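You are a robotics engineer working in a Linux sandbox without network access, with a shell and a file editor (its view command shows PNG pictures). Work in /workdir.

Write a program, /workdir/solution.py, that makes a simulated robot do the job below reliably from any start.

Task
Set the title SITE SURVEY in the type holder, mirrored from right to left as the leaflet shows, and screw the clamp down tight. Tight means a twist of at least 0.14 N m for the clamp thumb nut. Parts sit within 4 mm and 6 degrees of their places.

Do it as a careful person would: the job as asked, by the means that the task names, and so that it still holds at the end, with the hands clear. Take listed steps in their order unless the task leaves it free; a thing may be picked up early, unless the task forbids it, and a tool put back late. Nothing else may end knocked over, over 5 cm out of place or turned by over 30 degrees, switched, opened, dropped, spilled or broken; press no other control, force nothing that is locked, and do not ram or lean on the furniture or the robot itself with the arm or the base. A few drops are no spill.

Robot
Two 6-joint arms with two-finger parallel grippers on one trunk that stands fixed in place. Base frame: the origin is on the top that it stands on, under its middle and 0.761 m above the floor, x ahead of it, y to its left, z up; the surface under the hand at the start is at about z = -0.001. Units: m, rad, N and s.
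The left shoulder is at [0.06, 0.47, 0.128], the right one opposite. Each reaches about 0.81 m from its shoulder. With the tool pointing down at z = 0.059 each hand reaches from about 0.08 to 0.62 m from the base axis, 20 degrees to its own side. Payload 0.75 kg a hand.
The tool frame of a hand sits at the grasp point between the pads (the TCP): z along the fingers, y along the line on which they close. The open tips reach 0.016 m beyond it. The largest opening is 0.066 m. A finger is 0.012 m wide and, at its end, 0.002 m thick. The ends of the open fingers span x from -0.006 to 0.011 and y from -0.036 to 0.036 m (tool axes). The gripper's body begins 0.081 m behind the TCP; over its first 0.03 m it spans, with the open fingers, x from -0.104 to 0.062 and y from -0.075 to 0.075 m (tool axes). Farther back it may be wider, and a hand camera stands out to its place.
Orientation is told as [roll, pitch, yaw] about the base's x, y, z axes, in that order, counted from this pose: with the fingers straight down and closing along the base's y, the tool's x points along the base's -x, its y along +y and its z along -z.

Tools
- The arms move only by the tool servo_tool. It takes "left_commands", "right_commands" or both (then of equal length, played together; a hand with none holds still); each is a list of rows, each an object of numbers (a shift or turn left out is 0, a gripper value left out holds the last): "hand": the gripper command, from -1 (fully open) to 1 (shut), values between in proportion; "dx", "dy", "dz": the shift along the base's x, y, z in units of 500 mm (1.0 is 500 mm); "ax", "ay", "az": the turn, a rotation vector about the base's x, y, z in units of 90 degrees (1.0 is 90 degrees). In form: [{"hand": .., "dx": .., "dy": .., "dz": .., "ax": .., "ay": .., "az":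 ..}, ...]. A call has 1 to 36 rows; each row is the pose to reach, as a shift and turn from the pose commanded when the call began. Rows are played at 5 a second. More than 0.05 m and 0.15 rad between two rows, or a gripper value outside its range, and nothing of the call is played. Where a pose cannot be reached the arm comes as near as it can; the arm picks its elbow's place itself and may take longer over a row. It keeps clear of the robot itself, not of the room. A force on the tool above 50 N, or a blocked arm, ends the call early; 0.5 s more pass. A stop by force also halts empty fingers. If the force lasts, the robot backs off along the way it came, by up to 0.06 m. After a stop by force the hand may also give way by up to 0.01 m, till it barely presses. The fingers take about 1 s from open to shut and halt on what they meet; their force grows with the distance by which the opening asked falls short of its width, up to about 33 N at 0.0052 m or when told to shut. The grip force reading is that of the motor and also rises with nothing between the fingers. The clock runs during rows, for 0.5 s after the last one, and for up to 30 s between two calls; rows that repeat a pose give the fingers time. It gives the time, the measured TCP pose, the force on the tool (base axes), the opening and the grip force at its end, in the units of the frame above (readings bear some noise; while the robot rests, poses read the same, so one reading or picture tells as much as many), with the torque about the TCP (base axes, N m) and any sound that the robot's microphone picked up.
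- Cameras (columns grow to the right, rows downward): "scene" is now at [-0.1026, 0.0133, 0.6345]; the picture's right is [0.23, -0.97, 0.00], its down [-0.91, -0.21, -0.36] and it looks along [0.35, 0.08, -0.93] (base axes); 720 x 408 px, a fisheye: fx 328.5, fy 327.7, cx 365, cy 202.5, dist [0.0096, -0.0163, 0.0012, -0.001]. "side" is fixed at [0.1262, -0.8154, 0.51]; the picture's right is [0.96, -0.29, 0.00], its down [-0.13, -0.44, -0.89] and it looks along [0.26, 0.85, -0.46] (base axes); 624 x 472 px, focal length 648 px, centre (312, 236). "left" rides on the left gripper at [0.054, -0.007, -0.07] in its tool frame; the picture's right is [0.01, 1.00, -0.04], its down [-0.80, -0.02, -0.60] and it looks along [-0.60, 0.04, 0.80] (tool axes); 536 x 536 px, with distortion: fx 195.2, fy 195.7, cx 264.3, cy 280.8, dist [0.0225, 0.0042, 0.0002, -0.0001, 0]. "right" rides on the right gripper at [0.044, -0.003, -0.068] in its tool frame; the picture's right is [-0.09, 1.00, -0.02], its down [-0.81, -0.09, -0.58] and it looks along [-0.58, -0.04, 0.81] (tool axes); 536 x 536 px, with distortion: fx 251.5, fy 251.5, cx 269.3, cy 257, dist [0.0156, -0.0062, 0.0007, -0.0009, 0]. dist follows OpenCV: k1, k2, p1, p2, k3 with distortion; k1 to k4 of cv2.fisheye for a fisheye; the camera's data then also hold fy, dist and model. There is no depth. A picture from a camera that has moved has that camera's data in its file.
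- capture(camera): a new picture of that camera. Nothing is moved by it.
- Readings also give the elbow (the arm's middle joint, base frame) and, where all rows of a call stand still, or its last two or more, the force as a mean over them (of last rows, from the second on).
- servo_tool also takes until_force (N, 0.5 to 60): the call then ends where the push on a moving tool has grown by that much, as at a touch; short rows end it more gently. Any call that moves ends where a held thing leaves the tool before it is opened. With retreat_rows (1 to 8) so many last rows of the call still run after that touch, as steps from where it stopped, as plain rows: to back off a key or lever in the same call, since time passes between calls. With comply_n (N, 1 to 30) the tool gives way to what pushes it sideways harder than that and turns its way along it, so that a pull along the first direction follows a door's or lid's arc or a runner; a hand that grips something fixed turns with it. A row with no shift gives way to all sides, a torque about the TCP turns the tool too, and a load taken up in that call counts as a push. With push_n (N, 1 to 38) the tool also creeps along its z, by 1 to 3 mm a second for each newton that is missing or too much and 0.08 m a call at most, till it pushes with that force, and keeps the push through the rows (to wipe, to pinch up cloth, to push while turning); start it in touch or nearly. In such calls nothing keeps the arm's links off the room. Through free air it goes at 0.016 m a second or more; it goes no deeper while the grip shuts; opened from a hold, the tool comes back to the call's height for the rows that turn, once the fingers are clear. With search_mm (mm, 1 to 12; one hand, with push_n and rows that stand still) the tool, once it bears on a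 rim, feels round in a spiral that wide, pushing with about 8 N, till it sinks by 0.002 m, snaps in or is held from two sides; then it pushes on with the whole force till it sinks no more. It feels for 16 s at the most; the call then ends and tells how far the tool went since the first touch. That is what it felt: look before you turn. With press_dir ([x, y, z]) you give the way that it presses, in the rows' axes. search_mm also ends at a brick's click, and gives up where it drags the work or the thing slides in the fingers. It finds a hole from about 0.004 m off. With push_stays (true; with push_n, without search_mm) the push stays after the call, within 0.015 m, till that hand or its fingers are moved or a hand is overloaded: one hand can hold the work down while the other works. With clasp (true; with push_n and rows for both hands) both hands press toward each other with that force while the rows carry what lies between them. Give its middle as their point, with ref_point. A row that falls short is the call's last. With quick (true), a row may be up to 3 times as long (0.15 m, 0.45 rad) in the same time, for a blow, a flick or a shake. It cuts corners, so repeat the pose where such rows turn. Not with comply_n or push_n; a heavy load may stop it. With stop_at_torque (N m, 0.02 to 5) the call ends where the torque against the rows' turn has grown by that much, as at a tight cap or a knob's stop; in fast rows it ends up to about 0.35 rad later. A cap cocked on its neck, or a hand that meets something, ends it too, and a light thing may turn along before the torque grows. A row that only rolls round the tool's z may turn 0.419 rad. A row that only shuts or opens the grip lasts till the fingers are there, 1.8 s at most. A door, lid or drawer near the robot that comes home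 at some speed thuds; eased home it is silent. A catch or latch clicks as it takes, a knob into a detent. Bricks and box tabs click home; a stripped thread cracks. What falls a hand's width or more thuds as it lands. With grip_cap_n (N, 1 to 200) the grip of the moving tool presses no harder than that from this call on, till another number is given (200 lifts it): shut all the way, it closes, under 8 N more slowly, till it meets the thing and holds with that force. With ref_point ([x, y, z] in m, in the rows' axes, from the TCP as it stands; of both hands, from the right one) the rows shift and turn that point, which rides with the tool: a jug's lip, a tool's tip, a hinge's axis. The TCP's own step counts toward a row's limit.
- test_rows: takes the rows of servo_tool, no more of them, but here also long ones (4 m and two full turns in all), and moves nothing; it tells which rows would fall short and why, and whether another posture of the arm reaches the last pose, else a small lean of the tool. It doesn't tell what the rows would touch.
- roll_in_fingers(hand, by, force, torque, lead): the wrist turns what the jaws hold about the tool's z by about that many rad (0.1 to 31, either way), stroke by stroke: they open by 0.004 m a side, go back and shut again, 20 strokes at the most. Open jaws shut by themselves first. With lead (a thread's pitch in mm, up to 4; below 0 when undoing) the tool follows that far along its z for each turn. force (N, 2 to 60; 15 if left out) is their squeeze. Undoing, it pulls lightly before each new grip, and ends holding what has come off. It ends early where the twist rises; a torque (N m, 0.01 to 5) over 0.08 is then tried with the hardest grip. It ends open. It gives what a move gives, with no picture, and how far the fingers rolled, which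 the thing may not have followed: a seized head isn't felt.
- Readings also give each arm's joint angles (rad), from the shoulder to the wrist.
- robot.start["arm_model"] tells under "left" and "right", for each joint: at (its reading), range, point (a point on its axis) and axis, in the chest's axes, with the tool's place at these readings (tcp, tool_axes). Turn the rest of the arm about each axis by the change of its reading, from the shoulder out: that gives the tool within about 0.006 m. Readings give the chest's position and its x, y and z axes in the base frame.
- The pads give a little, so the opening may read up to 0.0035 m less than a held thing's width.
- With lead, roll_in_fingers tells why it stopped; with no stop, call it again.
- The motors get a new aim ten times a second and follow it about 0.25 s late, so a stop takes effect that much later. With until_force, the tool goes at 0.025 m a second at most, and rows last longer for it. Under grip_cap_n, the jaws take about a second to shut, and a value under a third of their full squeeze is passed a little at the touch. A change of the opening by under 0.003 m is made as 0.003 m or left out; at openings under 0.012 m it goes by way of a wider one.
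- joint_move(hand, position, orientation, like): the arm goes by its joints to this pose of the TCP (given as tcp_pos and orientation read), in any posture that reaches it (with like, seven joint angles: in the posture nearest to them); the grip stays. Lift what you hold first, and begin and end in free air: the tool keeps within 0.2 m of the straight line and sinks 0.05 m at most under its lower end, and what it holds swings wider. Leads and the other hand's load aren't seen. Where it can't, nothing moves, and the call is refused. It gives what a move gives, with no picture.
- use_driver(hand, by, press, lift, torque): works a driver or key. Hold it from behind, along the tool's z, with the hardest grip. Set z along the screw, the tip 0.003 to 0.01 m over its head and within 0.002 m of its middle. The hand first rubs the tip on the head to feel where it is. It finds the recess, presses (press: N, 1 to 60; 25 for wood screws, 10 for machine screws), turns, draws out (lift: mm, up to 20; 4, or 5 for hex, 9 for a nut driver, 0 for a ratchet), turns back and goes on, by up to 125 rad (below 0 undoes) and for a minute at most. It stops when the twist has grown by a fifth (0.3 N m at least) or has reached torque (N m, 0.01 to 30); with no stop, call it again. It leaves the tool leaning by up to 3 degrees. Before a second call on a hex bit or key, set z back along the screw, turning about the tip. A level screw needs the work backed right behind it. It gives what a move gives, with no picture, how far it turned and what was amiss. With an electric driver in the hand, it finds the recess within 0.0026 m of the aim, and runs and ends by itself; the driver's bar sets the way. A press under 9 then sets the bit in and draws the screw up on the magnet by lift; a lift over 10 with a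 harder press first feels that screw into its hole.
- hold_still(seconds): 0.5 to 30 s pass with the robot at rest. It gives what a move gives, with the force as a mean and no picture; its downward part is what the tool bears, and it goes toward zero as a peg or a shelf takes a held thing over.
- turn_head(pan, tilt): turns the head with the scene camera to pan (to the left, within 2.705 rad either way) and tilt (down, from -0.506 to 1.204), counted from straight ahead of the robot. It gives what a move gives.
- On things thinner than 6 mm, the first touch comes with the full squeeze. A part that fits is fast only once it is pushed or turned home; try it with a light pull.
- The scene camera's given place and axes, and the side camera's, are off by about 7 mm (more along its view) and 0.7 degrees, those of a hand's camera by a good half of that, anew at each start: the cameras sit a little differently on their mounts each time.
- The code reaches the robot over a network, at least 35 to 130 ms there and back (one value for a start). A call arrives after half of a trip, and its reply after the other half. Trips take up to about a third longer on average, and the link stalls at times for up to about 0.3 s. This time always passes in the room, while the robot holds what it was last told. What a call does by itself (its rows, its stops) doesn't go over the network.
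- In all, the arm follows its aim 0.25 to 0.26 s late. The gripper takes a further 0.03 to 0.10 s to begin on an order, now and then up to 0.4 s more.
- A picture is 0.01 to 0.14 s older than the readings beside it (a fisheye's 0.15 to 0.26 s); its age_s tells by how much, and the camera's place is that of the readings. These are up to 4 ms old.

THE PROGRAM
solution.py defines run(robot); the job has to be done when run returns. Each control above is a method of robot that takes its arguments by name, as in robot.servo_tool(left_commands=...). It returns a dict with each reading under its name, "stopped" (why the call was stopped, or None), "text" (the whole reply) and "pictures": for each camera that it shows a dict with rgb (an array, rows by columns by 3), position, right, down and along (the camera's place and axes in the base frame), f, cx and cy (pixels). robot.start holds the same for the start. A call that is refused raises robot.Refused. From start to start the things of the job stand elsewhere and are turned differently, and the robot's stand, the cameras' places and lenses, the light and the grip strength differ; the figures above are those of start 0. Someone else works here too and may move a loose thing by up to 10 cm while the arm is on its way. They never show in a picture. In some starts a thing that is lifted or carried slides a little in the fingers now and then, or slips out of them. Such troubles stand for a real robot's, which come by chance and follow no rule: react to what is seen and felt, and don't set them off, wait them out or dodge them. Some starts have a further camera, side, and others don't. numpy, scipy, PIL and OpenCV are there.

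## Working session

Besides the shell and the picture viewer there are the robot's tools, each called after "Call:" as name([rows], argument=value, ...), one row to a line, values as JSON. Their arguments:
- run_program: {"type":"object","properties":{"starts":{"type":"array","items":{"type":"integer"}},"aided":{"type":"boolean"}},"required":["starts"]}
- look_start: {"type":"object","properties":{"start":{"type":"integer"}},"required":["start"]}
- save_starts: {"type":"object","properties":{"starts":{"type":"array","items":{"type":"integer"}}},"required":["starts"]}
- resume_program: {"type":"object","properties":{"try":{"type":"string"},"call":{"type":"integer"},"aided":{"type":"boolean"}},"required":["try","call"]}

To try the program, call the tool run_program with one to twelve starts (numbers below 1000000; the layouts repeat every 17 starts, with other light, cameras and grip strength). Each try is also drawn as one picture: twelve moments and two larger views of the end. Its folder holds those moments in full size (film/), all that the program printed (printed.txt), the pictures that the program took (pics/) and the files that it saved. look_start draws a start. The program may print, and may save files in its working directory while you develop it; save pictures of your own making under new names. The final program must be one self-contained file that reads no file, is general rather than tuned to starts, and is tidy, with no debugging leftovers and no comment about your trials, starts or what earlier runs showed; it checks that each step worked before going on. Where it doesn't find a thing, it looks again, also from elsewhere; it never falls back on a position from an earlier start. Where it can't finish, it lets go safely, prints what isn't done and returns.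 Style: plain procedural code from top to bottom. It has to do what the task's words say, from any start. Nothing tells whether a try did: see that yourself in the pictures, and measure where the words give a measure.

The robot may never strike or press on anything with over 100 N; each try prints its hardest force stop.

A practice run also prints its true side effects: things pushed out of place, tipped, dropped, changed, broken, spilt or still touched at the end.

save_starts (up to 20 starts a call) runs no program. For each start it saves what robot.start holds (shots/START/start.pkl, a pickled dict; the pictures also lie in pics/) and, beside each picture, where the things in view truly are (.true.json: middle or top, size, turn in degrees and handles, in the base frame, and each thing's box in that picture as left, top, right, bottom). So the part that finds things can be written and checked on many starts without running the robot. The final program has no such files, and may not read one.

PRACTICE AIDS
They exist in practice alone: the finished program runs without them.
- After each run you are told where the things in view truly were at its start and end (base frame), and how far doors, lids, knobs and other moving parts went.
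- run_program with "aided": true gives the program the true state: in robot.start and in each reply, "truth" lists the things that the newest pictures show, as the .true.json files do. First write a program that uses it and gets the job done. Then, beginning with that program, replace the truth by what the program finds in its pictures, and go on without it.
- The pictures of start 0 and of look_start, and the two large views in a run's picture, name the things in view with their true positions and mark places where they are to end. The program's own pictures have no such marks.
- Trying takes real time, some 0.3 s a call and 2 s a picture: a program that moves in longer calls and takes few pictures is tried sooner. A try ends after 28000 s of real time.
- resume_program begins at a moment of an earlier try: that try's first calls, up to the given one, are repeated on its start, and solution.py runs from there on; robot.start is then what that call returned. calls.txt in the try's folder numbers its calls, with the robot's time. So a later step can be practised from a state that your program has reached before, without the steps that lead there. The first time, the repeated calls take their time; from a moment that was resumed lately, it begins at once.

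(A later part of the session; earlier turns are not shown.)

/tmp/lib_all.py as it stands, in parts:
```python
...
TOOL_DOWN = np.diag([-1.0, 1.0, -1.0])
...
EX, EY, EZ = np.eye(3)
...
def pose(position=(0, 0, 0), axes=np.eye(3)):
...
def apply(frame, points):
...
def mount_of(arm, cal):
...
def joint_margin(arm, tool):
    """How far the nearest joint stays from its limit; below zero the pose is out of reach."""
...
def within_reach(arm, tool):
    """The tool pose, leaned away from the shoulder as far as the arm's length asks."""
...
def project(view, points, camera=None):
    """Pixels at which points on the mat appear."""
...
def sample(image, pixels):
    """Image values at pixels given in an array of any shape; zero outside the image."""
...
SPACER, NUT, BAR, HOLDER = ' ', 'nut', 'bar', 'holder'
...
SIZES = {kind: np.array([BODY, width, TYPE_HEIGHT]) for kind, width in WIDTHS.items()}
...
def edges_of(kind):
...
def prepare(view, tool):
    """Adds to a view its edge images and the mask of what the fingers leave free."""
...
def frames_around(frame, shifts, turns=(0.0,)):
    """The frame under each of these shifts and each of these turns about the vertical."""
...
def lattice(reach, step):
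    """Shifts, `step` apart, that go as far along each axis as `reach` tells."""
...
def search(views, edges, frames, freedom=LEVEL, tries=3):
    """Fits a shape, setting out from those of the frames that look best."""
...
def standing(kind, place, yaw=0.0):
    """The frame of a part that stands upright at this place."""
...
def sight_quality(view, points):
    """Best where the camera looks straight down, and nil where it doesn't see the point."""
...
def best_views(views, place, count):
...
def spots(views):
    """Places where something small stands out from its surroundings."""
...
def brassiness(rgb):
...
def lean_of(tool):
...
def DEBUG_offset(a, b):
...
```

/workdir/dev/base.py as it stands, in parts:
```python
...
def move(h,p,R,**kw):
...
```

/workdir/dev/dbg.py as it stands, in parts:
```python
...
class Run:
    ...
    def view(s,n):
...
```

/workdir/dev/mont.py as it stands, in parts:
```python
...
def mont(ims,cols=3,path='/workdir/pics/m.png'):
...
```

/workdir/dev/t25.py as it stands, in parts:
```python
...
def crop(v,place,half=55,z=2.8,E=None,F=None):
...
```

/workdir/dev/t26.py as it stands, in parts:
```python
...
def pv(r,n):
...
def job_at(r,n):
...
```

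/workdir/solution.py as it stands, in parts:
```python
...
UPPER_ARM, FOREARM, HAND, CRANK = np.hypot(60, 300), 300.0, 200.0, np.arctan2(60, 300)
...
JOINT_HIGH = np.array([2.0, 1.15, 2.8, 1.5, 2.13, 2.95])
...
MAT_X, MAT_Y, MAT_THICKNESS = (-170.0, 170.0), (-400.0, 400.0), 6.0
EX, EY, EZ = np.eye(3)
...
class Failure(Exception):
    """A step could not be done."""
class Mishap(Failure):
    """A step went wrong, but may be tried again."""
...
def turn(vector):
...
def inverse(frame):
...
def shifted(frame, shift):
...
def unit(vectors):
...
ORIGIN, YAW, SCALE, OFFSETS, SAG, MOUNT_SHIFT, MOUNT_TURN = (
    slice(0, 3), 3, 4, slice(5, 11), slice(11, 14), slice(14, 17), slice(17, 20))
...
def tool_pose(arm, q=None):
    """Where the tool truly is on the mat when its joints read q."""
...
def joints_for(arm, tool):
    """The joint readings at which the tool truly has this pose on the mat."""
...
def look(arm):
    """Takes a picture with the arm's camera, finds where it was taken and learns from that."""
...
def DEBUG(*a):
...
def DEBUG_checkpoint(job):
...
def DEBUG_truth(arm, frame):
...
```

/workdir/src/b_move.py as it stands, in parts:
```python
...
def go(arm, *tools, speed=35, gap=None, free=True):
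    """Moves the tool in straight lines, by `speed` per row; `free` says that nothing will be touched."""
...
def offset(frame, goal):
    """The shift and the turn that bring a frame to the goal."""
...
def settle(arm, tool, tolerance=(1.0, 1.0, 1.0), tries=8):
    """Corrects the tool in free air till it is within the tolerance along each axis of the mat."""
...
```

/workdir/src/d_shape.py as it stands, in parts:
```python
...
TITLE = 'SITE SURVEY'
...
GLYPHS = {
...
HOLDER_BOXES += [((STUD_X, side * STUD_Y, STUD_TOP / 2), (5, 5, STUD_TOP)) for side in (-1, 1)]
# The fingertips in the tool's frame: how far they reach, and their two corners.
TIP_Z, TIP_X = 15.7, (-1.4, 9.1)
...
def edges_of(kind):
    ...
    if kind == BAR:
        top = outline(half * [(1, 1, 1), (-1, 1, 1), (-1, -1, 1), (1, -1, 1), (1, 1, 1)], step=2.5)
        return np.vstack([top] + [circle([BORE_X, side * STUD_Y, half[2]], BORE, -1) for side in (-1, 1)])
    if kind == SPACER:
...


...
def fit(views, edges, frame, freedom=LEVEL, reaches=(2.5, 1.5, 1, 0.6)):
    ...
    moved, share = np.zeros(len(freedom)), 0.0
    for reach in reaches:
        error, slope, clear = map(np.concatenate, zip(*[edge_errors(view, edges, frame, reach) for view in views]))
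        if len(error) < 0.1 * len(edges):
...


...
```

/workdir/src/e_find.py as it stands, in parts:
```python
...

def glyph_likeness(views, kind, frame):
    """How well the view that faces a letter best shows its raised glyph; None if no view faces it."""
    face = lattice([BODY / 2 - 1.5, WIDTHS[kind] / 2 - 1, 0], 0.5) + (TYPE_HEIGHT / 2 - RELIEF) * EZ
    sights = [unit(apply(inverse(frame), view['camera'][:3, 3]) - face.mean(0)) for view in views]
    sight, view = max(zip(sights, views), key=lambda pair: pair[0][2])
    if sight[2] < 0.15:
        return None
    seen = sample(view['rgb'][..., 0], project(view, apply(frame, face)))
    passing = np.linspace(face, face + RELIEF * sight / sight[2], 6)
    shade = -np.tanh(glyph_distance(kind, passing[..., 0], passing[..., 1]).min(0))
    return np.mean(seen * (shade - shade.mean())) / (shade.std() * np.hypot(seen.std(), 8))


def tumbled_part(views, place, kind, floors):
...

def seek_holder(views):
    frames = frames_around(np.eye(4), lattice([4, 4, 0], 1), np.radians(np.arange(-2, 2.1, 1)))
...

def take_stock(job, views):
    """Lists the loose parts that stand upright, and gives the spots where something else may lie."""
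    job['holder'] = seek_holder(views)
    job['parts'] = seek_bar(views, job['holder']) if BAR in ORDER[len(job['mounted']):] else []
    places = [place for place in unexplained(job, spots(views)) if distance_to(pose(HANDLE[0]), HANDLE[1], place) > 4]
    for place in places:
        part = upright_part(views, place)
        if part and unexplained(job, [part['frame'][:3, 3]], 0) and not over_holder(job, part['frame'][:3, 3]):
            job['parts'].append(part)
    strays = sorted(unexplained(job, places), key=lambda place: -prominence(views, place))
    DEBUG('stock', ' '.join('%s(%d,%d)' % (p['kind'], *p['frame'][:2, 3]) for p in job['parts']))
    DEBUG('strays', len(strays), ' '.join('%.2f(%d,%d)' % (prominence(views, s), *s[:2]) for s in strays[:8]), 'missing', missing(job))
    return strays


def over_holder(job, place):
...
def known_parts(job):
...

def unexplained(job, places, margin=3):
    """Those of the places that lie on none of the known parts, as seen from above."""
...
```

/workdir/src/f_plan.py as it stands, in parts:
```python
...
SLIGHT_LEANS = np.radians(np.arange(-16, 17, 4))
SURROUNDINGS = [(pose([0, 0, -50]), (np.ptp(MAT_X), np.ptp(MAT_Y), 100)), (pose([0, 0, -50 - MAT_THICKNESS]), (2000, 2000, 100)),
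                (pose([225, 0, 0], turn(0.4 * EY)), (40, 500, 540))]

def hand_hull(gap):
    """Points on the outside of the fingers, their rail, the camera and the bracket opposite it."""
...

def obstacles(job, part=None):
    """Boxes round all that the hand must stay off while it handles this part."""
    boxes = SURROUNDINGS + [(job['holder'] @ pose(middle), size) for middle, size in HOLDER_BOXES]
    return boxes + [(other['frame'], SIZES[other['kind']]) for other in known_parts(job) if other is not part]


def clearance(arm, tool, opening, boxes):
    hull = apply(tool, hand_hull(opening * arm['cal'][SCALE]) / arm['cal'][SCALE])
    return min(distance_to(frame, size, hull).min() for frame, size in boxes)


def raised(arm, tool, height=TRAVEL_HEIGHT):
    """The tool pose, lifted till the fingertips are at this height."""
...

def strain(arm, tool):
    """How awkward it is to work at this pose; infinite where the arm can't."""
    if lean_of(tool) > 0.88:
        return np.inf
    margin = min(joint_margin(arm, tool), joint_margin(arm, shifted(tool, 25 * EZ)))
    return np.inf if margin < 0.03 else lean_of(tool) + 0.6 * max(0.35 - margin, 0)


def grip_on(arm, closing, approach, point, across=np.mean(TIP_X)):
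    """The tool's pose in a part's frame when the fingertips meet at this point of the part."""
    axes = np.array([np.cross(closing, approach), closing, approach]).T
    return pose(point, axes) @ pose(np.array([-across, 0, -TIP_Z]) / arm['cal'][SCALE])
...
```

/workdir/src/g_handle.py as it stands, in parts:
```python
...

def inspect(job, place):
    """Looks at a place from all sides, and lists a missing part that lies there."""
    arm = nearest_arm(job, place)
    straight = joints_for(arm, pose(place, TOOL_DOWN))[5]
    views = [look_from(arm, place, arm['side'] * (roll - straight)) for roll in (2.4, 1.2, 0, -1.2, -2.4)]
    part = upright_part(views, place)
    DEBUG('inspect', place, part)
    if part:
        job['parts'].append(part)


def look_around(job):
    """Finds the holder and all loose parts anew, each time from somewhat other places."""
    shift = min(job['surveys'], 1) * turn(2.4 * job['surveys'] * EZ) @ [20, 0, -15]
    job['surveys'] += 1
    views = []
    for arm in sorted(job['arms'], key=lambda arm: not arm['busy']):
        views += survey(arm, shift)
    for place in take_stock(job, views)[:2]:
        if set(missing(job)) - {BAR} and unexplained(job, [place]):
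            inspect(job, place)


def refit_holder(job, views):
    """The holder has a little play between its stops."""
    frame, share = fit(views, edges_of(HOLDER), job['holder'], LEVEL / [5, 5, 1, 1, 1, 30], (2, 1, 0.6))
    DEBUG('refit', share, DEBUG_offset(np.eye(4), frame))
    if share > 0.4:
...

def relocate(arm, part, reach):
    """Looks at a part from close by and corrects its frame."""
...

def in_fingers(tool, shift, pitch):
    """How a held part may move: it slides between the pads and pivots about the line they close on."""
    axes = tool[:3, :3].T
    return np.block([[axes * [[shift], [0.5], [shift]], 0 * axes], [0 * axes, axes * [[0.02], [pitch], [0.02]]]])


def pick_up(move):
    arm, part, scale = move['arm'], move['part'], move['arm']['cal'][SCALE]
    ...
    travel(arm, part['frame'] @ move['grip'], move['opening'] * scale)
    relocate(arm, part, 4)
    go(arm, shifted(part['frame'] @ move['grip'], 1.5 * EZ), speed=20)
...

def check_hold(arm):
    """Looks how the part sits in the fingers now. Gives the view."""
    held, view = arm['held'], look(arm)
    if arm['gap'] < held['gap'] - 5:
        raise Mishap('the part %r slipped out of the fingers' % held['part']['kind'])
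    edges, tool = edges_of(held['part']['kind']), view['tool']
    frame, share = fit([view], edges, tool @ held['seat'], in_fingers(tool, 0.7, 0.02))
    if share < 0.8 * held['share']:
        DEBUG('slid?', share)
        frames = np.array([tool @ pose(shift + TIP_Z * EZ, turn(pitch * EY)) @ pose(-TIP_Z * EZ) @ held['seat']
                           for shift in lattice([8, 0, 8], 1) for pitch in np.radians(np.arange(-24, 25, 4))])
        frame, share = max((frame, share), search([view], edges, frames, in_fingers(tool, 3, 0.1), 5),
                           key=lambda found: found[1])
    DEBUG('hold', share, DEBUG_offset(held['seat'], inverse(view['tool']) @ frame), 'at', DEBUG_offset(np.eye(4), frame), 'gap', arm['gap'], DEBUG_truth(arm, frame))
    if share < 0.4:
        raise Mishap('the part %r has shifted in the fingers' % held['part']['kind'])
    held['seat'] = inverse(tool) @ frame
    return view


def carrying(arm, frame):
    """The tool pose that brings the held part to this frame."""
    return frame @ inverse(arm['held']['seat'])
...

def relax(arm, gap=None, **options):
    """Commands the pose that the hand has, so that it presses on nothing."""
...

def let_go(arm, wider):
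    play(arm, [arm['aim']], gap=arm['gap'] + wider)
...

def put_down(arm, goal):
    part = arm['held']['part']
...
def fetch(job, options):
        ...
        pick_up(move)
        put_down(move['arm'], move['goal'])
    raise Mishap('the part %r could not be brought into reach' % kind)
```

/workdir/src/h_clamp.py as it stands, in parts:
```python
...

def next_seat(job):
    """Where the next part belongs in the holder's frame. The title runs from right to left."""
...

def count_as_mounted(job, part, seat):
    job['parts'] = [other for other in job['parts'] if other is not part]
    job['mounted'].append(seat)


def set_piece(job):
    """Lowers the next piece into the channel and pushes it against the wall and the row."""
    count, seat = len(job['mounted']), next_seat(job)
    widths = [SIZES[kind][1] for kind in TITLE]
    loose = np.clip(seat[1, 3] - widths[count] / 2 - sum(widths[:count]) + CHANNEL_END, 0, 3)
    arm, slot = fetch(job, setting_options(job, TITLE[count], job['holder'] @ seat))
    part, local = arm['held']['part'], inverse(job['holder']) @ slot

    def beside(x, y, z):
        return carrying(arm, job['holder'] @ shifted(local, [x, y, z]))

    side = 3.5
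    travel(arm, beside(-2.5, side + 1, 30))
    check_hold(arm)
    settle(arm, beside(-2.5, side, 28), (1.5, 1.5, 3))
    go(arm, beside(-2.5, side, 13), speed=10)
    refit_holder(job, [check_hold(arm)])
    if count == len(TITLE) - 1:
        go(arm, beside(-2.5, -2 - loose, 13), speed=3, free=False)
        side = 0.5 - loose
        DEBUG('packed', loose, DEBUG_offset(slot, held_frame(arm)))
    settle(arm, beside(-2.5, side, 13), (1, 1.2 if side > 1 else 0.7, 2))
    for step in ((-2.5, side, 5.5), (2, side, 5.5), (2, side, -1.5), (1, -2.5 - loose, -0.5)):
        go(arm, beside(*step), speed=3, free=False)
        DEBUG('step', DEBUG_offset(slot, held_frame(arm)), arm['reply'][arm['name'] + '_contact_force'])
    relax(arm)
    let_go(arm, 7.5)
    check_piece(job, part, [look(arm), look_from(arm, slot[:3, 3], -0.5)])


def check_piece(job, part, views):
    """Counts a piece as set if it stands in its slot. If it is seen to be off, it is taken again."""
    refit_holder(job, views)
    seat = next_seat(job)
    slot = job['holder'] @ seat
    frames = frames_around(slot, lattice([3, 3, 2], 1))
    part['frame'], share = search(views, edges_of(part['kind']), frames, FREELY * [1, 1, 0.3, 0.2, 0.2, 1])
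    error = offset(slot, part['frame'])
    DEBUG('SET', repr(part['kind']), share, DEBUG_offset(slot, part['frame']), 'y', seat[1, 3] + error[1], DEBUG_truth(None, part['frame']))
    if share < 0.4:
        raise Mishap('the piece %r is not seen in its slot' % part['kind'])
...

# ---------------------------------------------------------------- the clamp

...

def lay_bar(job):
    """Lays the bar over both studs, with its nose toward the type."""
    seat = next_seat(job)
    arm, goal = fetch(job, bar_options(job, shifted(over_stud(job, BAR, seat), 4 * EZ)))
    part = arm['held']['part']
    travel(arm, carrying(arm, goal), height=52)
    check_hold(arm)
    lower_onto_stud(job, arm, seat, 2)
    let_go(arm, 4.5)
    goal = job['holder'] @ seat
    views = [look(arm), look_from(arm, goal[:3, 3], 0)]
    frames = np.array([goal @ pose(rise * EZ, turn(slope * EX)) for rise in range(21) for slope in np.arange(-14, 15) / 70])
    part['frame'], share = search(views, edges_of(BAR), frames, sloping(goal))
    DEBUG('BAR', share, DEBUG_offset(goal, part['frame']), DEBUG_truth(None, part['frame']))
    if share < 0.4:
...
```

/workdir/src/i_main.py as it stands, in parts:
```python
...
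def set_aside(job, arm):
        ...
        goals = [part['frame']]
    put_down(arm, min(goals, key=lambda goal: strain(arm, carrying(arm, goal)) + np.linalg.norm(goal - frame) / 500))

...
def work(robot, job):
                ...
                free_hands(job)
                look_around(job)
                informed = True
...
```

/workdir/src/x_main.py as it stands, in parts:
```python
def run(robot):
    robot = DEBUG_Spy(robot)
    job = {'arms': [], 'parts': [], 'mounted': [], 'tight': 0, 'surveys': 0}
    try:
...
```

View /workdir/pics/m.png

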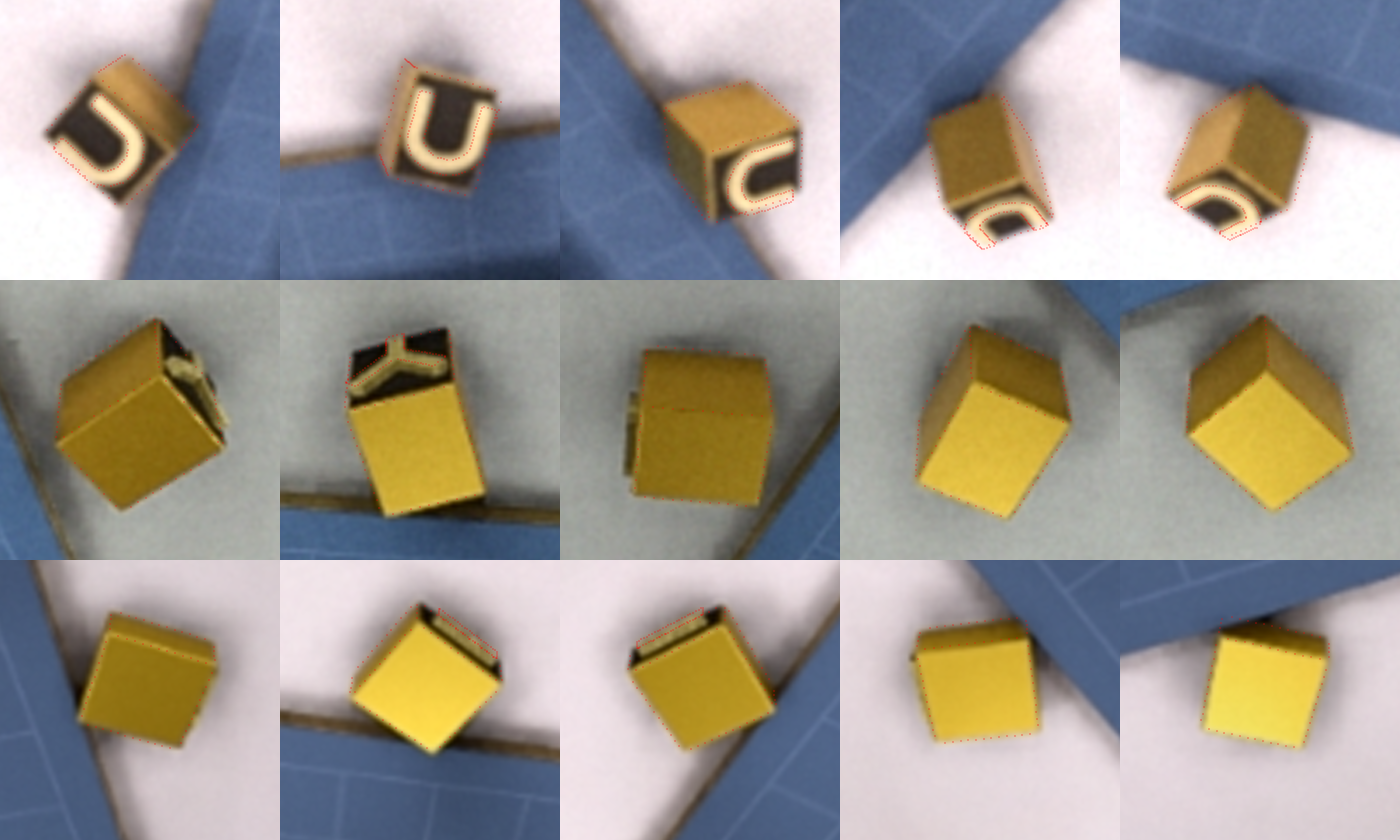

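```bash
cd /workdir/dev; ../lg 19 4 'strays\|inspect' | head -3; cat > t28.py <<'E'
from t26 import *
r=Run(19,4); V=[pv(r,n) for n in range(1,13)]
p=np.array([80,195,12.])
S=[s for s in spots(V) if np.linalg.norm(s-p)<40]; print(S)
place=S[0] if S else p
W=best_views(V,place,3)
frames = frames_around(standing(SPACER, place), lattice([7.5, 7.5, 0], 1.5), np.radians(np.arange(0, 180, 10)))
F,sh=search(W,edges_of(SPACER),frames); print(sh,DEBUG_offset(np.eye(4),F))
top = sample(W[0]['rgb'], project(W[0], apply(F, lattice([8, 3, 0], 1) + SIZES[SPACER] / 2 * EZ))); print(top.std(0),brassiness(top.mean(0)))
mont([crop(v,p,30,5,edges_of(SPACER),F) for v in best_views(V,p,4)],4)
E
python3 t28.py
```

```text
[12 34] strays 34 0.34(-174,-244) 0.32(-134,16) 0.30(-134,-24) 0.24(-176,38) 0.24(-166,338) 0.22(20,92) 0.22(-176,-286) 0.17(-178,78) missing [' ']
[17 56] inspect [-174 -244 6.] None
[22 78] inspect [-134 16 12.] None
[array([ 76., 196.,  12.])]Traceback (most recent call last):
  File "/workdir/dev/t28.py", line 8, in <module>
    F,sh=search(W,edges_of(SPACER),frames); print(sh,DEBUG_offset(np.eye(4),F))
         ~~~~~~^^^^^^^^^^^^^^^^^^^^^^^^^^^
  File "/tmp/lib_all.py", line 784, in search
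    fits.append(fit(views, edges, best, freedom))
                ~~~^^^^^^^^^^^^^^^^^^^^^^^^^^^^^
  File "/tmp/lib_all.py", line 749, in fit
    error, slope, clear = map(np.concatenate, zip(*[edge_errors(view, edges, frame, reach) for view in views]))
    ^^^^^^^^^^^^^^^^^^^
ValueError: not enough values to unpack (expected 3, got 0)
```

View /workdir/pics/m.png

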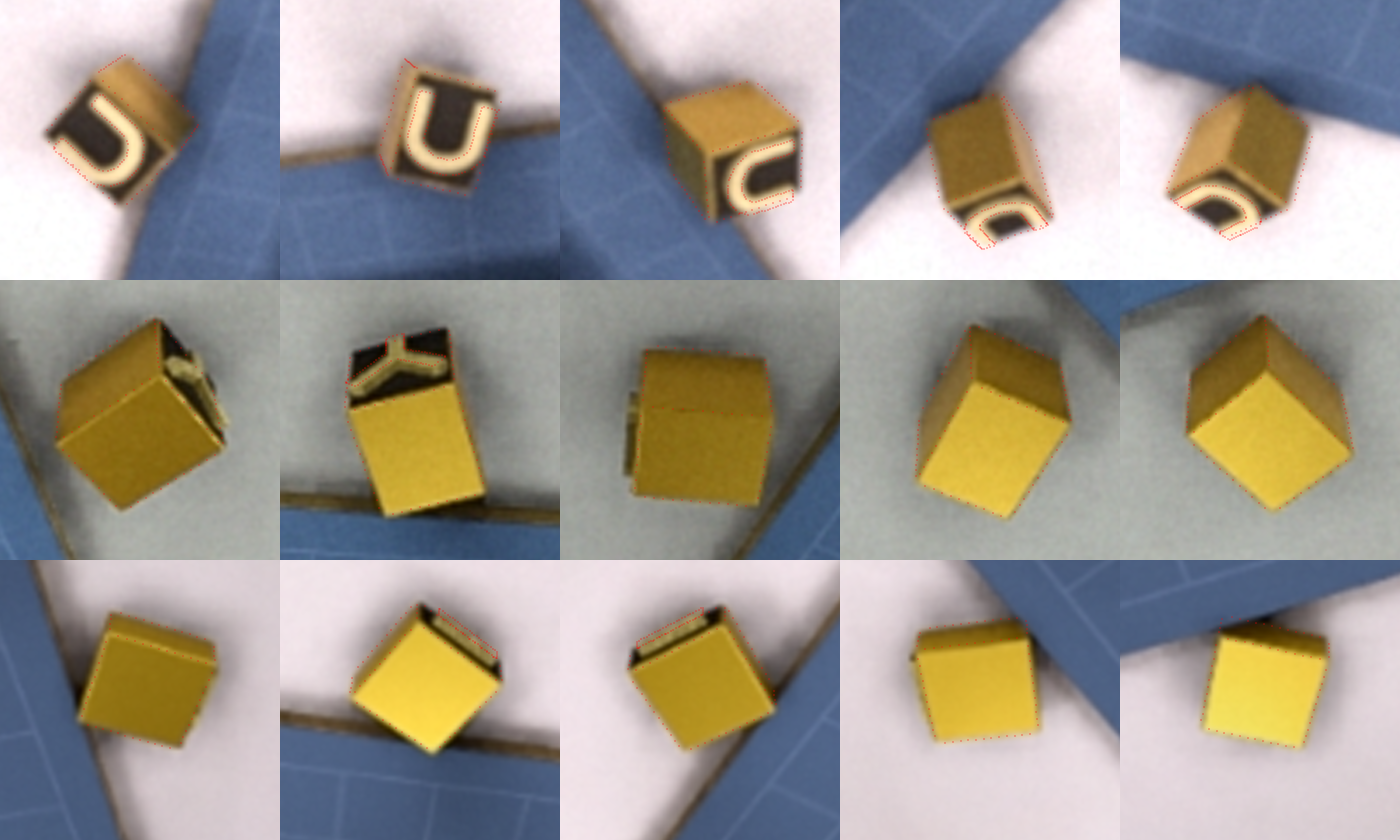

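```bash
cd /workdir/dev; cat > t29.py <<'E'
from t26 import *
ims=[]
P=np.stack(np.meshgrid(np.arange(200,-270,-4), np.arange(420,-420,-4), [12], indexing='ij'), -1)[:, :, 0]
for poses in (((-40, 280), (70, 280), (60, 100), (-40, 90), (-140, 100), (-140, 270)),((-20, 300), (120, 320), (120, 200), (100, 70), (-20,190),(-20, 70), (-140, 90), (-140, 270))):
  for s in (4,2):
    r=Run(19,s); job=job_at(r,30); Q=[]
    for arm in job['arms']:
        v=r.view([n for n in r.views if r.views[n]['arm']['name']==arm['name']][0])
        for x,y in poses:
            T=within_reach(arm,pose([x,y*arm['side'],150],TOOL_DOWN)); v['camera']=T@mount_of(arm,arm['cal']); prepare(v,T)
            Q.append(cv2.erode(sight_quality(v,P),np.ones((7,7))))
            print('%d/%.2f'%(np.degrees(lean_of(T)),joint_margin(arm,T)),end=' ')
    print()
    Q=np.sort(Q,0)[::-1]
    im=(np.dstack([Q[0],Q[1],Q[2]])**.5*255).astype(np.uint8); im[Q[0]<0.05]=(0,0,255)
    im=cv2.resize(im,None,fx=3,fy=3); cv2.rectangle(im,(15,22),(615,277),(255,255,255)); ims.append(im)
mont(ims,2)
E
python3 t29.py
```

```text
0/0.84 0/0.72 3/0.06 0/0.51 0/0.71 0/0.74 0/0.70 0/0.79 0/0.64 0/0.76 0/0.84 0/0.46 
0/0.82 0/0.69 4/0.08 0/0.52 0/0.71 0/0.73 0/0.74 0/0.75 0/0.58 0/0.72 0/0.80 0/0.49 
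0/0.84 0/0.66 0/0.24 16/0.08 0/0.73 0/0.24 0/0.69 0/0.74 0/0.73 0/0.74 0/0.66 0/0.36 0/0.83 0/0.71 0/0.83 0/0.46 
0/0.82 0/0.63 0/0.15 17/0.07 0/0.72 0/0.25 0/0.69 0/0.73 0/0.77 0/0.69 0/0.60 0/0.15 0/0.79 0/0.66 0/0.80 0/0.49 
```

View /workdir/pics/m.png

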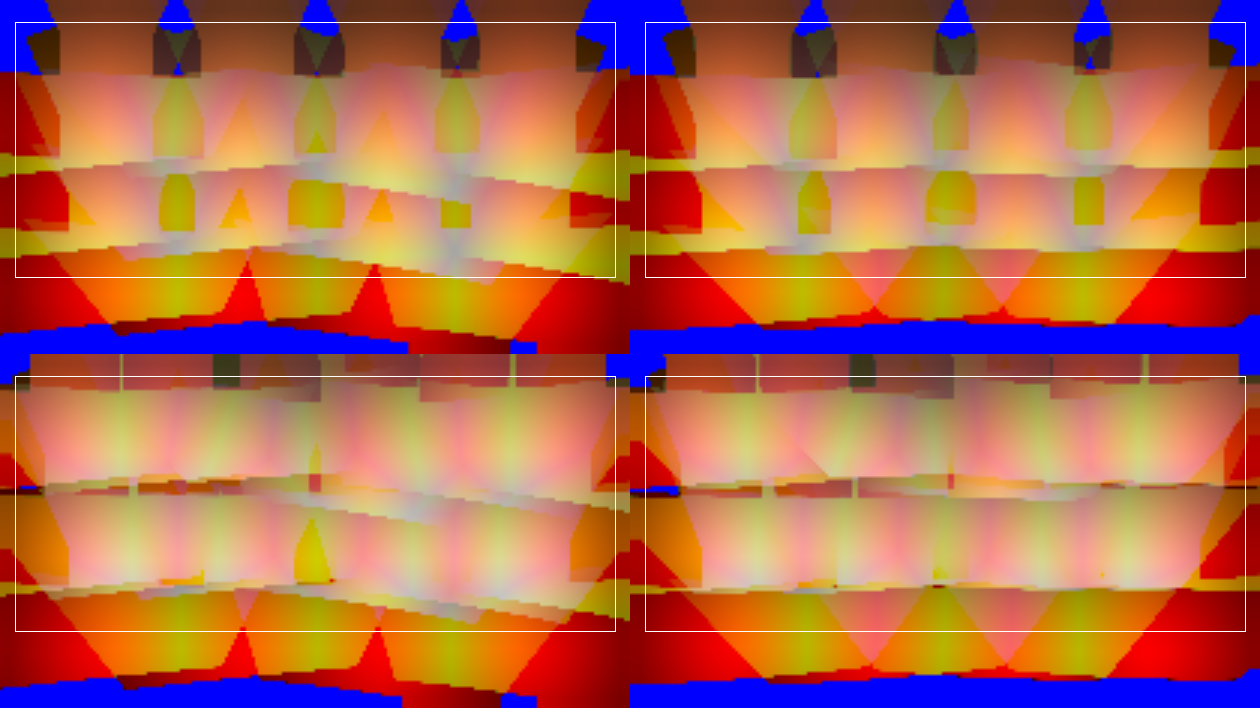

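```bash
cd /workdir; python3 - <<'E'
from sub import *
# shapes
sub('d_shape.py','''    for reach in reaches:
        error, slope, clear = map(''','''    for reach in reaches if views else ():
        error, slope, clear = map(''')
sub('d_shape.py','''        top = outline(half * [(1, 1, 1), (-1, 1, 1), (-1, -1, 1), (1, -1, 1), (1, 1, 1)], step=2.5)
        return np.vstack([top] + [circle([BORE_X, side * STUD_Y, half[2]], BORE, -1) for side in (-1, 1)])''',
'''        return np.vstack([edge for side in (-1, 1) for edge in (
            outline(half * [(side, 1, 1), (side, -1, 1)], step=2.5), outline(half * [(1, side, 1), (-1, side, 1)]),
            circle([BORE_X, side * STUD_Y, half[2]], BORE, -1))])''')
func('e_find.py','glyph_likeness','''
def glyph_likeness(views, kind, frame):
    """How well the view that faces a letter best shows its raised glyph; None if no view faces it."""
    face = lattice([BODY / 2 - 1.5, WIDTHS[kind] / 2 - 1, 0], 0.5) + (TYPE_HEIGHT / 2 - RELIEF) * EZ
    sights = [unit(apply(inverse(frame), view['camera'][:3, 3]) - face.mean(0)) for view in views]
    sight, view = max(zip(sights, views), key=lambda pair: pair[0][2])
    if sight[2] < 0.15:
        return None
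    seen = sample(view['rgb'][..., 0], project(view, apply(frame, face + lattice([0, 0, 1], 0.5)[:, None])))
    passing = np.linspace(face, face + RELIEF * sight / sight[2], 6)
    shade = -np.tanh(glyph_distance(kind, passing[..., 0], passing[..., 1]).min(0))
    return np.max(np.mean(seen * (shade - shade.mean()), 1) / (shade.std() * np.hypot(seen.std(1), 12)))
''')
func('e_find.py','take_stock','''
def take_stock(job, views):
    """Lists the loose parts that stand upright, and gives the spots where something else may lie."""
    job['holder'] = seek_holder(among(job, views), job['holder'])
    job['parts'] = seek_bar(views, job['holder']) if BAR in ORDER[len(job['mounted']):] else []
    places = [place for place in unexplained(job, spots(views)) if distance_to(pose(HANDLE[0]), HANDLE[1], place) > 4]
    for place in places:
        part = upright_part(views, place)
        if part and unexplained(job, [part['frame'][:3, 3]], 0) and not over_holder(job, part['frame'][:3, 3]):
            job['parts'].append(part)
    strays = sorted(unexplained(job, places), key=lambda place: -prominence(views, place))
    DEBUG('stock', ' '.join('%s(%d,%d)' % (p['kind'], *p['frame'][:2, 3]) for p in job['parts']))
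    DEBUG('strays', len(strays), ' '.join('%.2f(%d,%d)' % (prominence(views, s), *s[:2]) for s in strays[:8]), 'missing', missing(job))
    return strays
''')
func('e_find.py','seek_holder','''
def seek_holder(views, expected):
    frames = frames_around(expected, lattice([4, 4, 0], 1), np.radians(np.arange(-2, 2.1, 1)))
    frame, share = search(best_views(views, expected[:3, 3], 4), edges_of(HOLDER), frames)
    DEBUG('holder', share, DEBUG_offset(np.eye(4), frame))
    if share < 0.45:
        raise Mishap('the type holder was not found')
    return frame
''')
s=open('src/f_plan.py').read()
a=s.index('SURROUNDINGS = '); b=s.index('def hand_hull'); sur=s[a:b]
s=s[:a]+'\n\n'+s[b:]
a=s.index('def obstacles'); b=s.index('def clearance'); s=s[:a]+s[b:]
open('src/f_plan.py','w').write(s)
sub('d_shape.py','''# The fingertips in the tool's''','''# The mat, the table and the leaflet on its stand.
SURROUNDINGS = [(pose([0, 0, -50]), (np.ptp(MAT_X), np.ptp(MAT_Y), 100)),
                (pose([0, 0, -50 - MAT_THICKNESS]), (2000, 2000, 100)),
                (pose([225, 0, 0], turn(0.4 * EY)), (40, 500, 540))]
# The fingertips in the tool's''')
sub('e_find.py','''def unexplained(job''','''def obstacles(job, part=None):
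    """Boxes round all known things but this part."""
    boxes = SURROUNDINGS + [(job['holder'] @ pose(middle), size) for middle, size in HOLDER_BOXES]
    return boxes + [(other['frame'], SIZES[other['kind']]) for other in known_parts(job) if other is not part]


def among(job, views, part=None):
    """The views, told of all that may hide this part."""
    return [dict(view, boxes=obstacles(job, part)) for view in views]


def unexplained(job''')
func('f_plan.py','strain','''
def strain(arm, tool):
    """How awkward it is to work at this pose; infinite where the arm can't. A stretched arm is unsteady."""
    if lean_of(tool) > 0.88:
        return np.inf
    margin = min(joint_margin(arm, tool), joint_margin(arm, shifted(tool, 25 * EZ)))
    if margin < 0.03:
        return np.inf
    stretch = 0.12 / np.sin((joints_for(arm, tool)[2] - CRANK) / 2)
    return lean_of(tool) * (0.3 + lean_of(tool)) + stretch + 0.6 * max(0.25 - margin, 0)
''')
sub('g_handle.py','((-40, 280), (70, 280), (60, 100), (-40, 90), (-140, 100), (-140, 270))','((-15, 300), (105, 320), (120, 200), (95, 70), (0, 190), (-15, 70), (-130, 90), (-130, 270))')
func('g_handle.py','inspect','''
def inspect(job, place):
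    """Looks at a place from all sides, and lists a missing part that lies there."""
    arm = nearest_arm(job, place)
    straight = joints_for(arm, pose(place, TOOL_DOWN))[5]
    views = among(job, [look_from(arm, place, arm['side'] * (roll - straight)) for roll in (2.4, 1.2, 0, -1.2, -2.4)])
    floors = (0, FLOOR, FLOOR, LIP_TOP, WALL_TOP, FLOOR + TYPE_HEIGHT) if over_holder(job, place) else (0, -MAT_THICKNESS)
    part, trust = upright_part(views, place), 0.0
    if part is None or over_holder(job, place):
        fits = [(*tumbled_part(views, place, kind, floors), kind) for kind in missing(job) if kind in TITLE]
        frame, trust, kind = max(fits, key=lambda found: found[1], default=(None, 0.0, None))
        part = {'kind': kind, 'frame': frame} if trust > 0.6 else None
    DEBUG('inspect', place, trust, part and (part['kind'], DEBUG_offset(np.eye(4), part['frame']), DEBUG_truth(arm, part['frame'])))
    if part and min(distance_to(*box, part['frame'][:3, 3]) for box in obstacles(job)) > 2:
        job['parts'].append(part)
    else:
        job['clutter'].append(place)
''')
func('g_handle.py','look_around','''
def look_around(job):
    """Finds the holder and the upright parts anew, each time from somewhat other places. Gives the
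    places where others may lie: first where they were seen last, and those searched before at the end."""
    shift = min(job['surveys'], 1) * turn(2.4 * job['surveys'] * EZ) @ [15, 0, -15]
    job['surveys'] += 1
    views, earlier = [], job['parts']
    for arm in sorted(job['arms'], key=lambda arm: not arm['busy']):
        views += survey(arm, shift)
    job['parts'] = []
    strays = [place for place in take_stock(job, views)
              if joints_for(nearest_arm(job, place), pose(place, TOOL_DOWN))[2] < JOINT_HIGH[2] - 0.05]
    strays.sort(key=lambda place: any(np.linalg.norm(place - other) < 12 for other in job['clutter']))
    lost = [part['frame'][:3, 3] for part in earlier if part['kind'] in missing(job)]
    return [np.r_[place[:2], FLOOR + 10] for place in lost if over_holder(job, place)] + strays
''')
sub('g_handle.py','''fit(views, edges_of(HOLDER), job['holder']''','''fit(among(job, views), edges_of(HOLDER), job['holder']''')
func('g_handle.py','relocate','''
def relocate(job, arm, part, reach):
    """Looks at a part from close by and corrects its frame."""
    views = among(job, [look(arm)], part)
    frames = frames_around(part['frame'], lattice([reach, reach, 0], 1), [0, -0.08, 0.08])
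    frame, share = search(views, edges_of(part['kind']), frames, LEVEL, 2)
    DEBUG('relocate', repr(part['kind']), share, DEBUG_offset(part['frame'], frame))
    if share < (0.3 if over_holder(job, frame[:3, 3]) else 0.5):
        raise Mishap('the part %r is no longer where it was' % part['kind'])
    if share > 0.5:
        part['frame'] = frame
''')
func('g_handle.py','in_fingers','''
def in_fingers(tool, shift, pitch):
    """How a held part may move: it slides between the pads and pivots about the line they close on."""
    axes = tool[:3, :3].T
    return np.block([[axes * [[shift / 2], [0.3], [shift]], 0 * axes], [0 * axes, axes * [[0.01], [pitch], [0.01]]]])
''')
func('g_handle.py','pick_up','''
def pick_up(job, move):
    """Grips a part, anew if the hand sinks or rises while the fingers close, and notes how it sits in them."""
    arm, part, scale = move['arm'], move['part'], move['arm']['cal'][SCALE]
    force, tolerance = (FULL_FORCE, 1.0) if part['kind'] == BAR else (GRIP_FORCE, 1.7)
    DEBUG('MOVE', repr(part['kind']), arm['name'], 'cost', move['cost'], 'lean', np.degrees([lean_of(part['frame'] @ move['grip']), lean_of(move['goal'] @ move['grip'])]), 'j3', np.array([joints_for(arm, f @ move['grip'])[2] for f in (part['frame'], move['goal'])]), 'opening', move['opening'], part['frame'][:3, 3], 'to', move['goal'][:3, 3])
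    travel(arm, part['frame'] @ move['grip'], move['opening'] * scale)
    relocate(job, arm, part, 4)
    go(arm, shifted(part['frame'] @ move['grip'], 1.5 * EZ), speed=20)
    for attempt in range(5):
        if attempt:
            relax(arm, move['opening'] * scale)
        relocate(job, arm, part, 2)
        settle(arm, part['frame'] @ move['grip'], (0.9, 0.9, 0.6 * tolerance))
        relax(arm, 0, grip_cap_n=force)
        DEBUG('gripped', arm['gap'] / scale, move['width'], arm['reply'][arm['name'] + '_grasp_force'], DEBUG_offset(part['frame'] @ move['grip'], tool_pose(arm)))
        if abs(offset(tool_pose(arm), part['frame'] @ move['grip'])[2]) < tolerance + 0.1 * attempt:
            break
    if not -4.5 < arm['gap'] / scale - move['width'] < 1.5:
        raise Mishap('the fingers did not close on the part %r' % part['kind'])
    view = look(arm)
    frames = frames_around(part['frame'], lattice([2, 2, 0], 1))
    frame, share = search(among(job, [view], part), edges_of(part['kind']), frames, FREELY * [0.3, 0.3, 0.03, 0.03, 0.03, 0.1], 2)
    DEBUG('seat', share, DEBUG_offset(inverse(move['grip']), inverse(view['tool']) @ frame), 'moved', DEBUG_offset(part['frame'], frame))
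    if share < 0.3:
        raise Mishap('the part %r is not seen between the fingers' % part['kind'])
    arm['held'] = {'part': part, 'seat': inverse(view['tool']) @ frame, 'gap': arm['gap'], 'share': share, 'origin': frame}
''')
func('g_handle.py','check_hold','''
def check_hold(arm):
    """Looks how the part sits in the fingers now. Gives the view."""
    held, view = arm['held'], look(arm)
    part, tool = held['part'], view['tool']
    part['frame'] = tool @ held['seat']
    if arm['gap'] < held['gap'] - 5:
        raise Mishap('the part %r slipped out of the fingers' % part['kind'])
    frame, share = fit([view], edges_of(part['kind']), part['frame'], in_fingers(tool, 0.5, 0.015), (1.5, 1, 0.6))
    if share < 0.8 * held['share']:
        frames = np.array([tool @ pose(shift + TIP_Z * EZ, turn(pitch * EY)) @ pose(-TIP_Z * EZ) @ held['seat']
                           for shift in lattice([8, 0, 8], 1) for pitch in np.radians(np.arange(-24, 25, 4))])
        slid = search([view], edges_of(part['kind']), frames, in_fingers(tool, 3, 0.1), 5)
        DEBUG('slid?', share, slid[1], DEBUG_offset(held['seat'], inverse(tool) @ slid[0]))
        if slid[1] > max(share + 0.12, 0.55):
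            frame, share = slid
    DEBUG('hold', share, DEBUG_offset(held['seat'], inverse(view['tool']) @ frame), 'at', DEBUG_offset(np.eye(4), frame), 'gap', arm['gap'], DEBUG_truth(arm, frame))
    if share < 0.3:
        raise Mishap('the part %r has shifted in the fingers' % part['kind'])
    part['frame'], held['seat'] = frame, inverse(tool) @ frame
    return view
''')
s=open('src/g_handle.py').read()
a=s.index('def relax('); b=s.index('def let_go'); rel=s[a:b]; s=s[:a]+s[b:]
s=s.replace('def put_down(arm, goal)','def put_down(job, arm, goal)').replace('relocate(arm, part, 4)','relocate(job, arm, part, 4)').replace('pick_up(move)','pick_up(job, move)').replace("put_down(move['arm']","put_down(job, move['arm']")
open('src/g_handle.py','w').write(s)
t=open('src/b_move.py').read(); open('src/b_move.py','w').write(t+rel)
sub('i_main.py','put_down(arm, min','put_down(job, arm, min')

func('h_clamp.py','next_seat','''
def seat_of(index):
    """Where a part belongs in the holder's frame. The title runs from right to left."""
    size = SIZES[ORDER[index]]
    if ORDER[index] == NUT:
        return pose([STUD_X, (-1) ** index * STUD_Y, FLOOR + SIZES[BAR][2] + size[2] / 2])
    if ORDER[index] == BAR:
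        return pose([STUD_X - BORE_X, 0, FLOOR + size[2] / 2])
    edge = sum(SIZES[kind][1] for kind in TITLE[:index]) - CHANNEL_END
    return pose([WALL_X, edge, FLOOR] + size * [-0.5, 0.5, 0.5])
''')
func('h_clamp.py','count_as_mounted','''
def is_seated(job, arm, part=None):
    """Looks from two sides whether the next part sits in its place, and if so counts it as mounted."""
    kind, seat = ORDER[len(job['mounted'])], seat_of(len(job['mounted']))
    way, most = {BAR: (EZ, 1.5), NUT: (EZ, 9)}.get(kind, (EY, 5))
    place = apply(job['holder'], seat[:3, 3])
    yaws = {BAR: (-1.5, 1.5), NUT: (-0.8, 0), SPACER: (-2, -0.6)}.get(kind, (-1.5, -0.6))
    views = [look_from(arm, place, yaw) for yaw in yaws]
    refit_holder(job, views)
    home = job['holder'] @ seat
    frames = frames_around(home, np.outer(np.arange(-2, most + 6, 0.5), way))
    frame, share = search(among(job, views, part), edges_of(kind), frames, np.diag(np.r_[0.2 + 5 * way, [0.005] * 3]), 2)
    slack = offset(home, frame)[:3] @ way
    DEBUG('SET', repr(kind), share, DEBUG_offset(home, frame), kind in GLYPHS and glyph_likeness(views, kind, frame), DEBUG_truth(None, frame))
    if share < 0.45 or not -2.5 < slack < most or kind in GLYPHS and glyph_likeness(views, kind, frame) < 0.7:
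        return False
    job['parts'] = [other for other in job['parts'] if other is not part]
    job['mounted'].append(shifted(seat, slack * way))
    return True
''')
s=open('src/h_clamp.py').read(); a=s.index('def check_piece'); b=s.index('# ---------------------------------------------------------------- the clamp'); open('src/h_clamp.py','w').write(s[:a]+s[b:])
func('h_clamp.py','set_piece','''
def set_piece(job):
    """Lowers the next piece into the channel and pushes it against the wall and the row. The last
    one first packs the row to make room for itself."""
    count = len(job['mounted'])
    slack = max(job['mounted'][-1][1, 3] - seat_of(count - 1)[1, 3], 0) if count else 0
    arm, slot = fetch(job, setting_options(job, TITLE[count], job['holder'] @ seat_of(count)))
    part, seat, side = arm['held']['part'], inverse(job['holder']) @ slot, slack + 5

    def beside(x, y, z):
        return carrying(arm, job['holder'] @ shifted(seat, [x, y, z]))

    def height():
        DEBUG('step', DEBUG_offset(job['holder'] @ seat, held_frame(arm)), arm['reply'][arm['name'] + '_contact_force'])
        return held_frame(arm)[2, 3] - slot[2, 3]

    travel(arm, beside(-2.5, side, 30))
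    check_hold(arm)
    settle(arm, beside(-2.5, side, 30), (1.5, 1.5, 4))
    for _ in range(4):
        go(arm, beside(-2.5, side, 14), speed=10)
        refit_holder(job, [check_hold(arm)])
        if count == len(TITLE) - 1:
            go(arm, beside(-2.5, -2, 14), speed=3, free=False)
            side = 1
            DEBUG('packed', slack, height())
        settle(arm, beside(-2.5, side, 14), (1, max(side / 3, 0.7), 3))
        go(arm, beside(-2.5, side, 4), beside(2, side, 2.5), speed=3, free=False)
        if height() < 7.5:
            go(arm, beside(2, side, -2), speed=3, free=False)
        if height() < 1.5:
            break
    else:
        raise Mishap('the piece %r did not go into the channel' % part['kind'])
    go(arm, beside(1, -2.5, -1), speed=3, free=False)
    DEBUG('pushed', height())
    part['frame'] = slot
    let_go(arm, 7.5)
    if not is_seated(job, arm, part):
        raise Mishap('the piece %r does not stand in its place' % part['kind'])
''')
func('h_clamp.py','lay_bar','''
def lay_bar(job):
    """Lays the bar over both studs, with its nose toward the type."""
    seat = seat_of(len(job['mounted']))
    arm, goal = fetch(job, bar_options(job, shifted(over_stud(job, BAR, seat), 4 * EZ)))
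    part = arm['held']['part']
    travel(arm, carrying(arm, goal), height=52)
    check_hold(arm)
    lower_onto_stud(job, arm, seat, 2)
    part['frame'] = job['holder'] @ seat
    let_go(arm, 4.5)
    if not is_seated(job, arm, part):
        raise Mishap('the bar does not lie flat on the holder')
''')
sub('h_clamp.py','''    seat = next_seat(job)
    arm, goal = fetch(job, nut_options''','''    seat = seat_of(len(job['mounted']))
    arm, goal = fetch(job, nut_options''')
sub('h_clamp.py','''    count_as_mounted(job, part, seat)
    relax(arm)
    let_go(arm, 9)
''','''    relax(arm)
    let_go(arm, 9)
    if not is_seated(job, arm, part):
        raise Mishap('the nut does not sit on its stud')
''')
func('i_main.py','work','''
def take_bearings(job):
    """Finds all parts. One that is missing may have come to rest in its place, or have tumbled."""
    places = look_around(job)
    count = len(job['mounted'])
    if count < len(ORDER) and ORDER[count] in missing(job):
        is_seated(job, nearest_arm(job, seat_of(count)[:3, 3]))
    for place in places[:5]:
        if set(missing(job)) - {BAR} and unexplained(job, [place], -3):
            inspect(job, place)


def work(robot, job):
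    """Does step after step. After a mishap it frees the hands and looks at everything anew."""
    for _ in range(6):
        try:
            free_hands(job)
            take_bearings(job)
            while job['tight'] < ORDER.count(NUT):
                DEBUG_checkpoint(job)
                next_step(job)
            return
        except (Mishap, robot.Refused) as mishap:
            print('Trying again:', mishap)
            DEBUG('MISHAP', mishap)
            DEBUG_checkpoint(job)
    raise Failure('too many steps went wrong')
''')
sub('x_main.py',"job = {'arms': [], 'parts': [], 'mounted': [], 'tight': 0, 'surveys': 0}","job = {'arms': [], 'holder': np.eye(4), 'parts': [], 'clutter': [], 'mounted': [], 'tight': 0, 'surveys': 0}")
E
./mk.sh x_main.py; python3 -m pyflakes solution.py 2>&1 | head; grep -n "next_seat\|count_as" solution.py; nproc; free -g | head -2; df -h /workdir | tail -1
```

```text
python3.13: No module named pyflakes
2
               total        used        free      shared  buff/cache   available
Mem:               3           0           3           0           0           3
/dev/vda        252G  2.2G   79G   3% /
```

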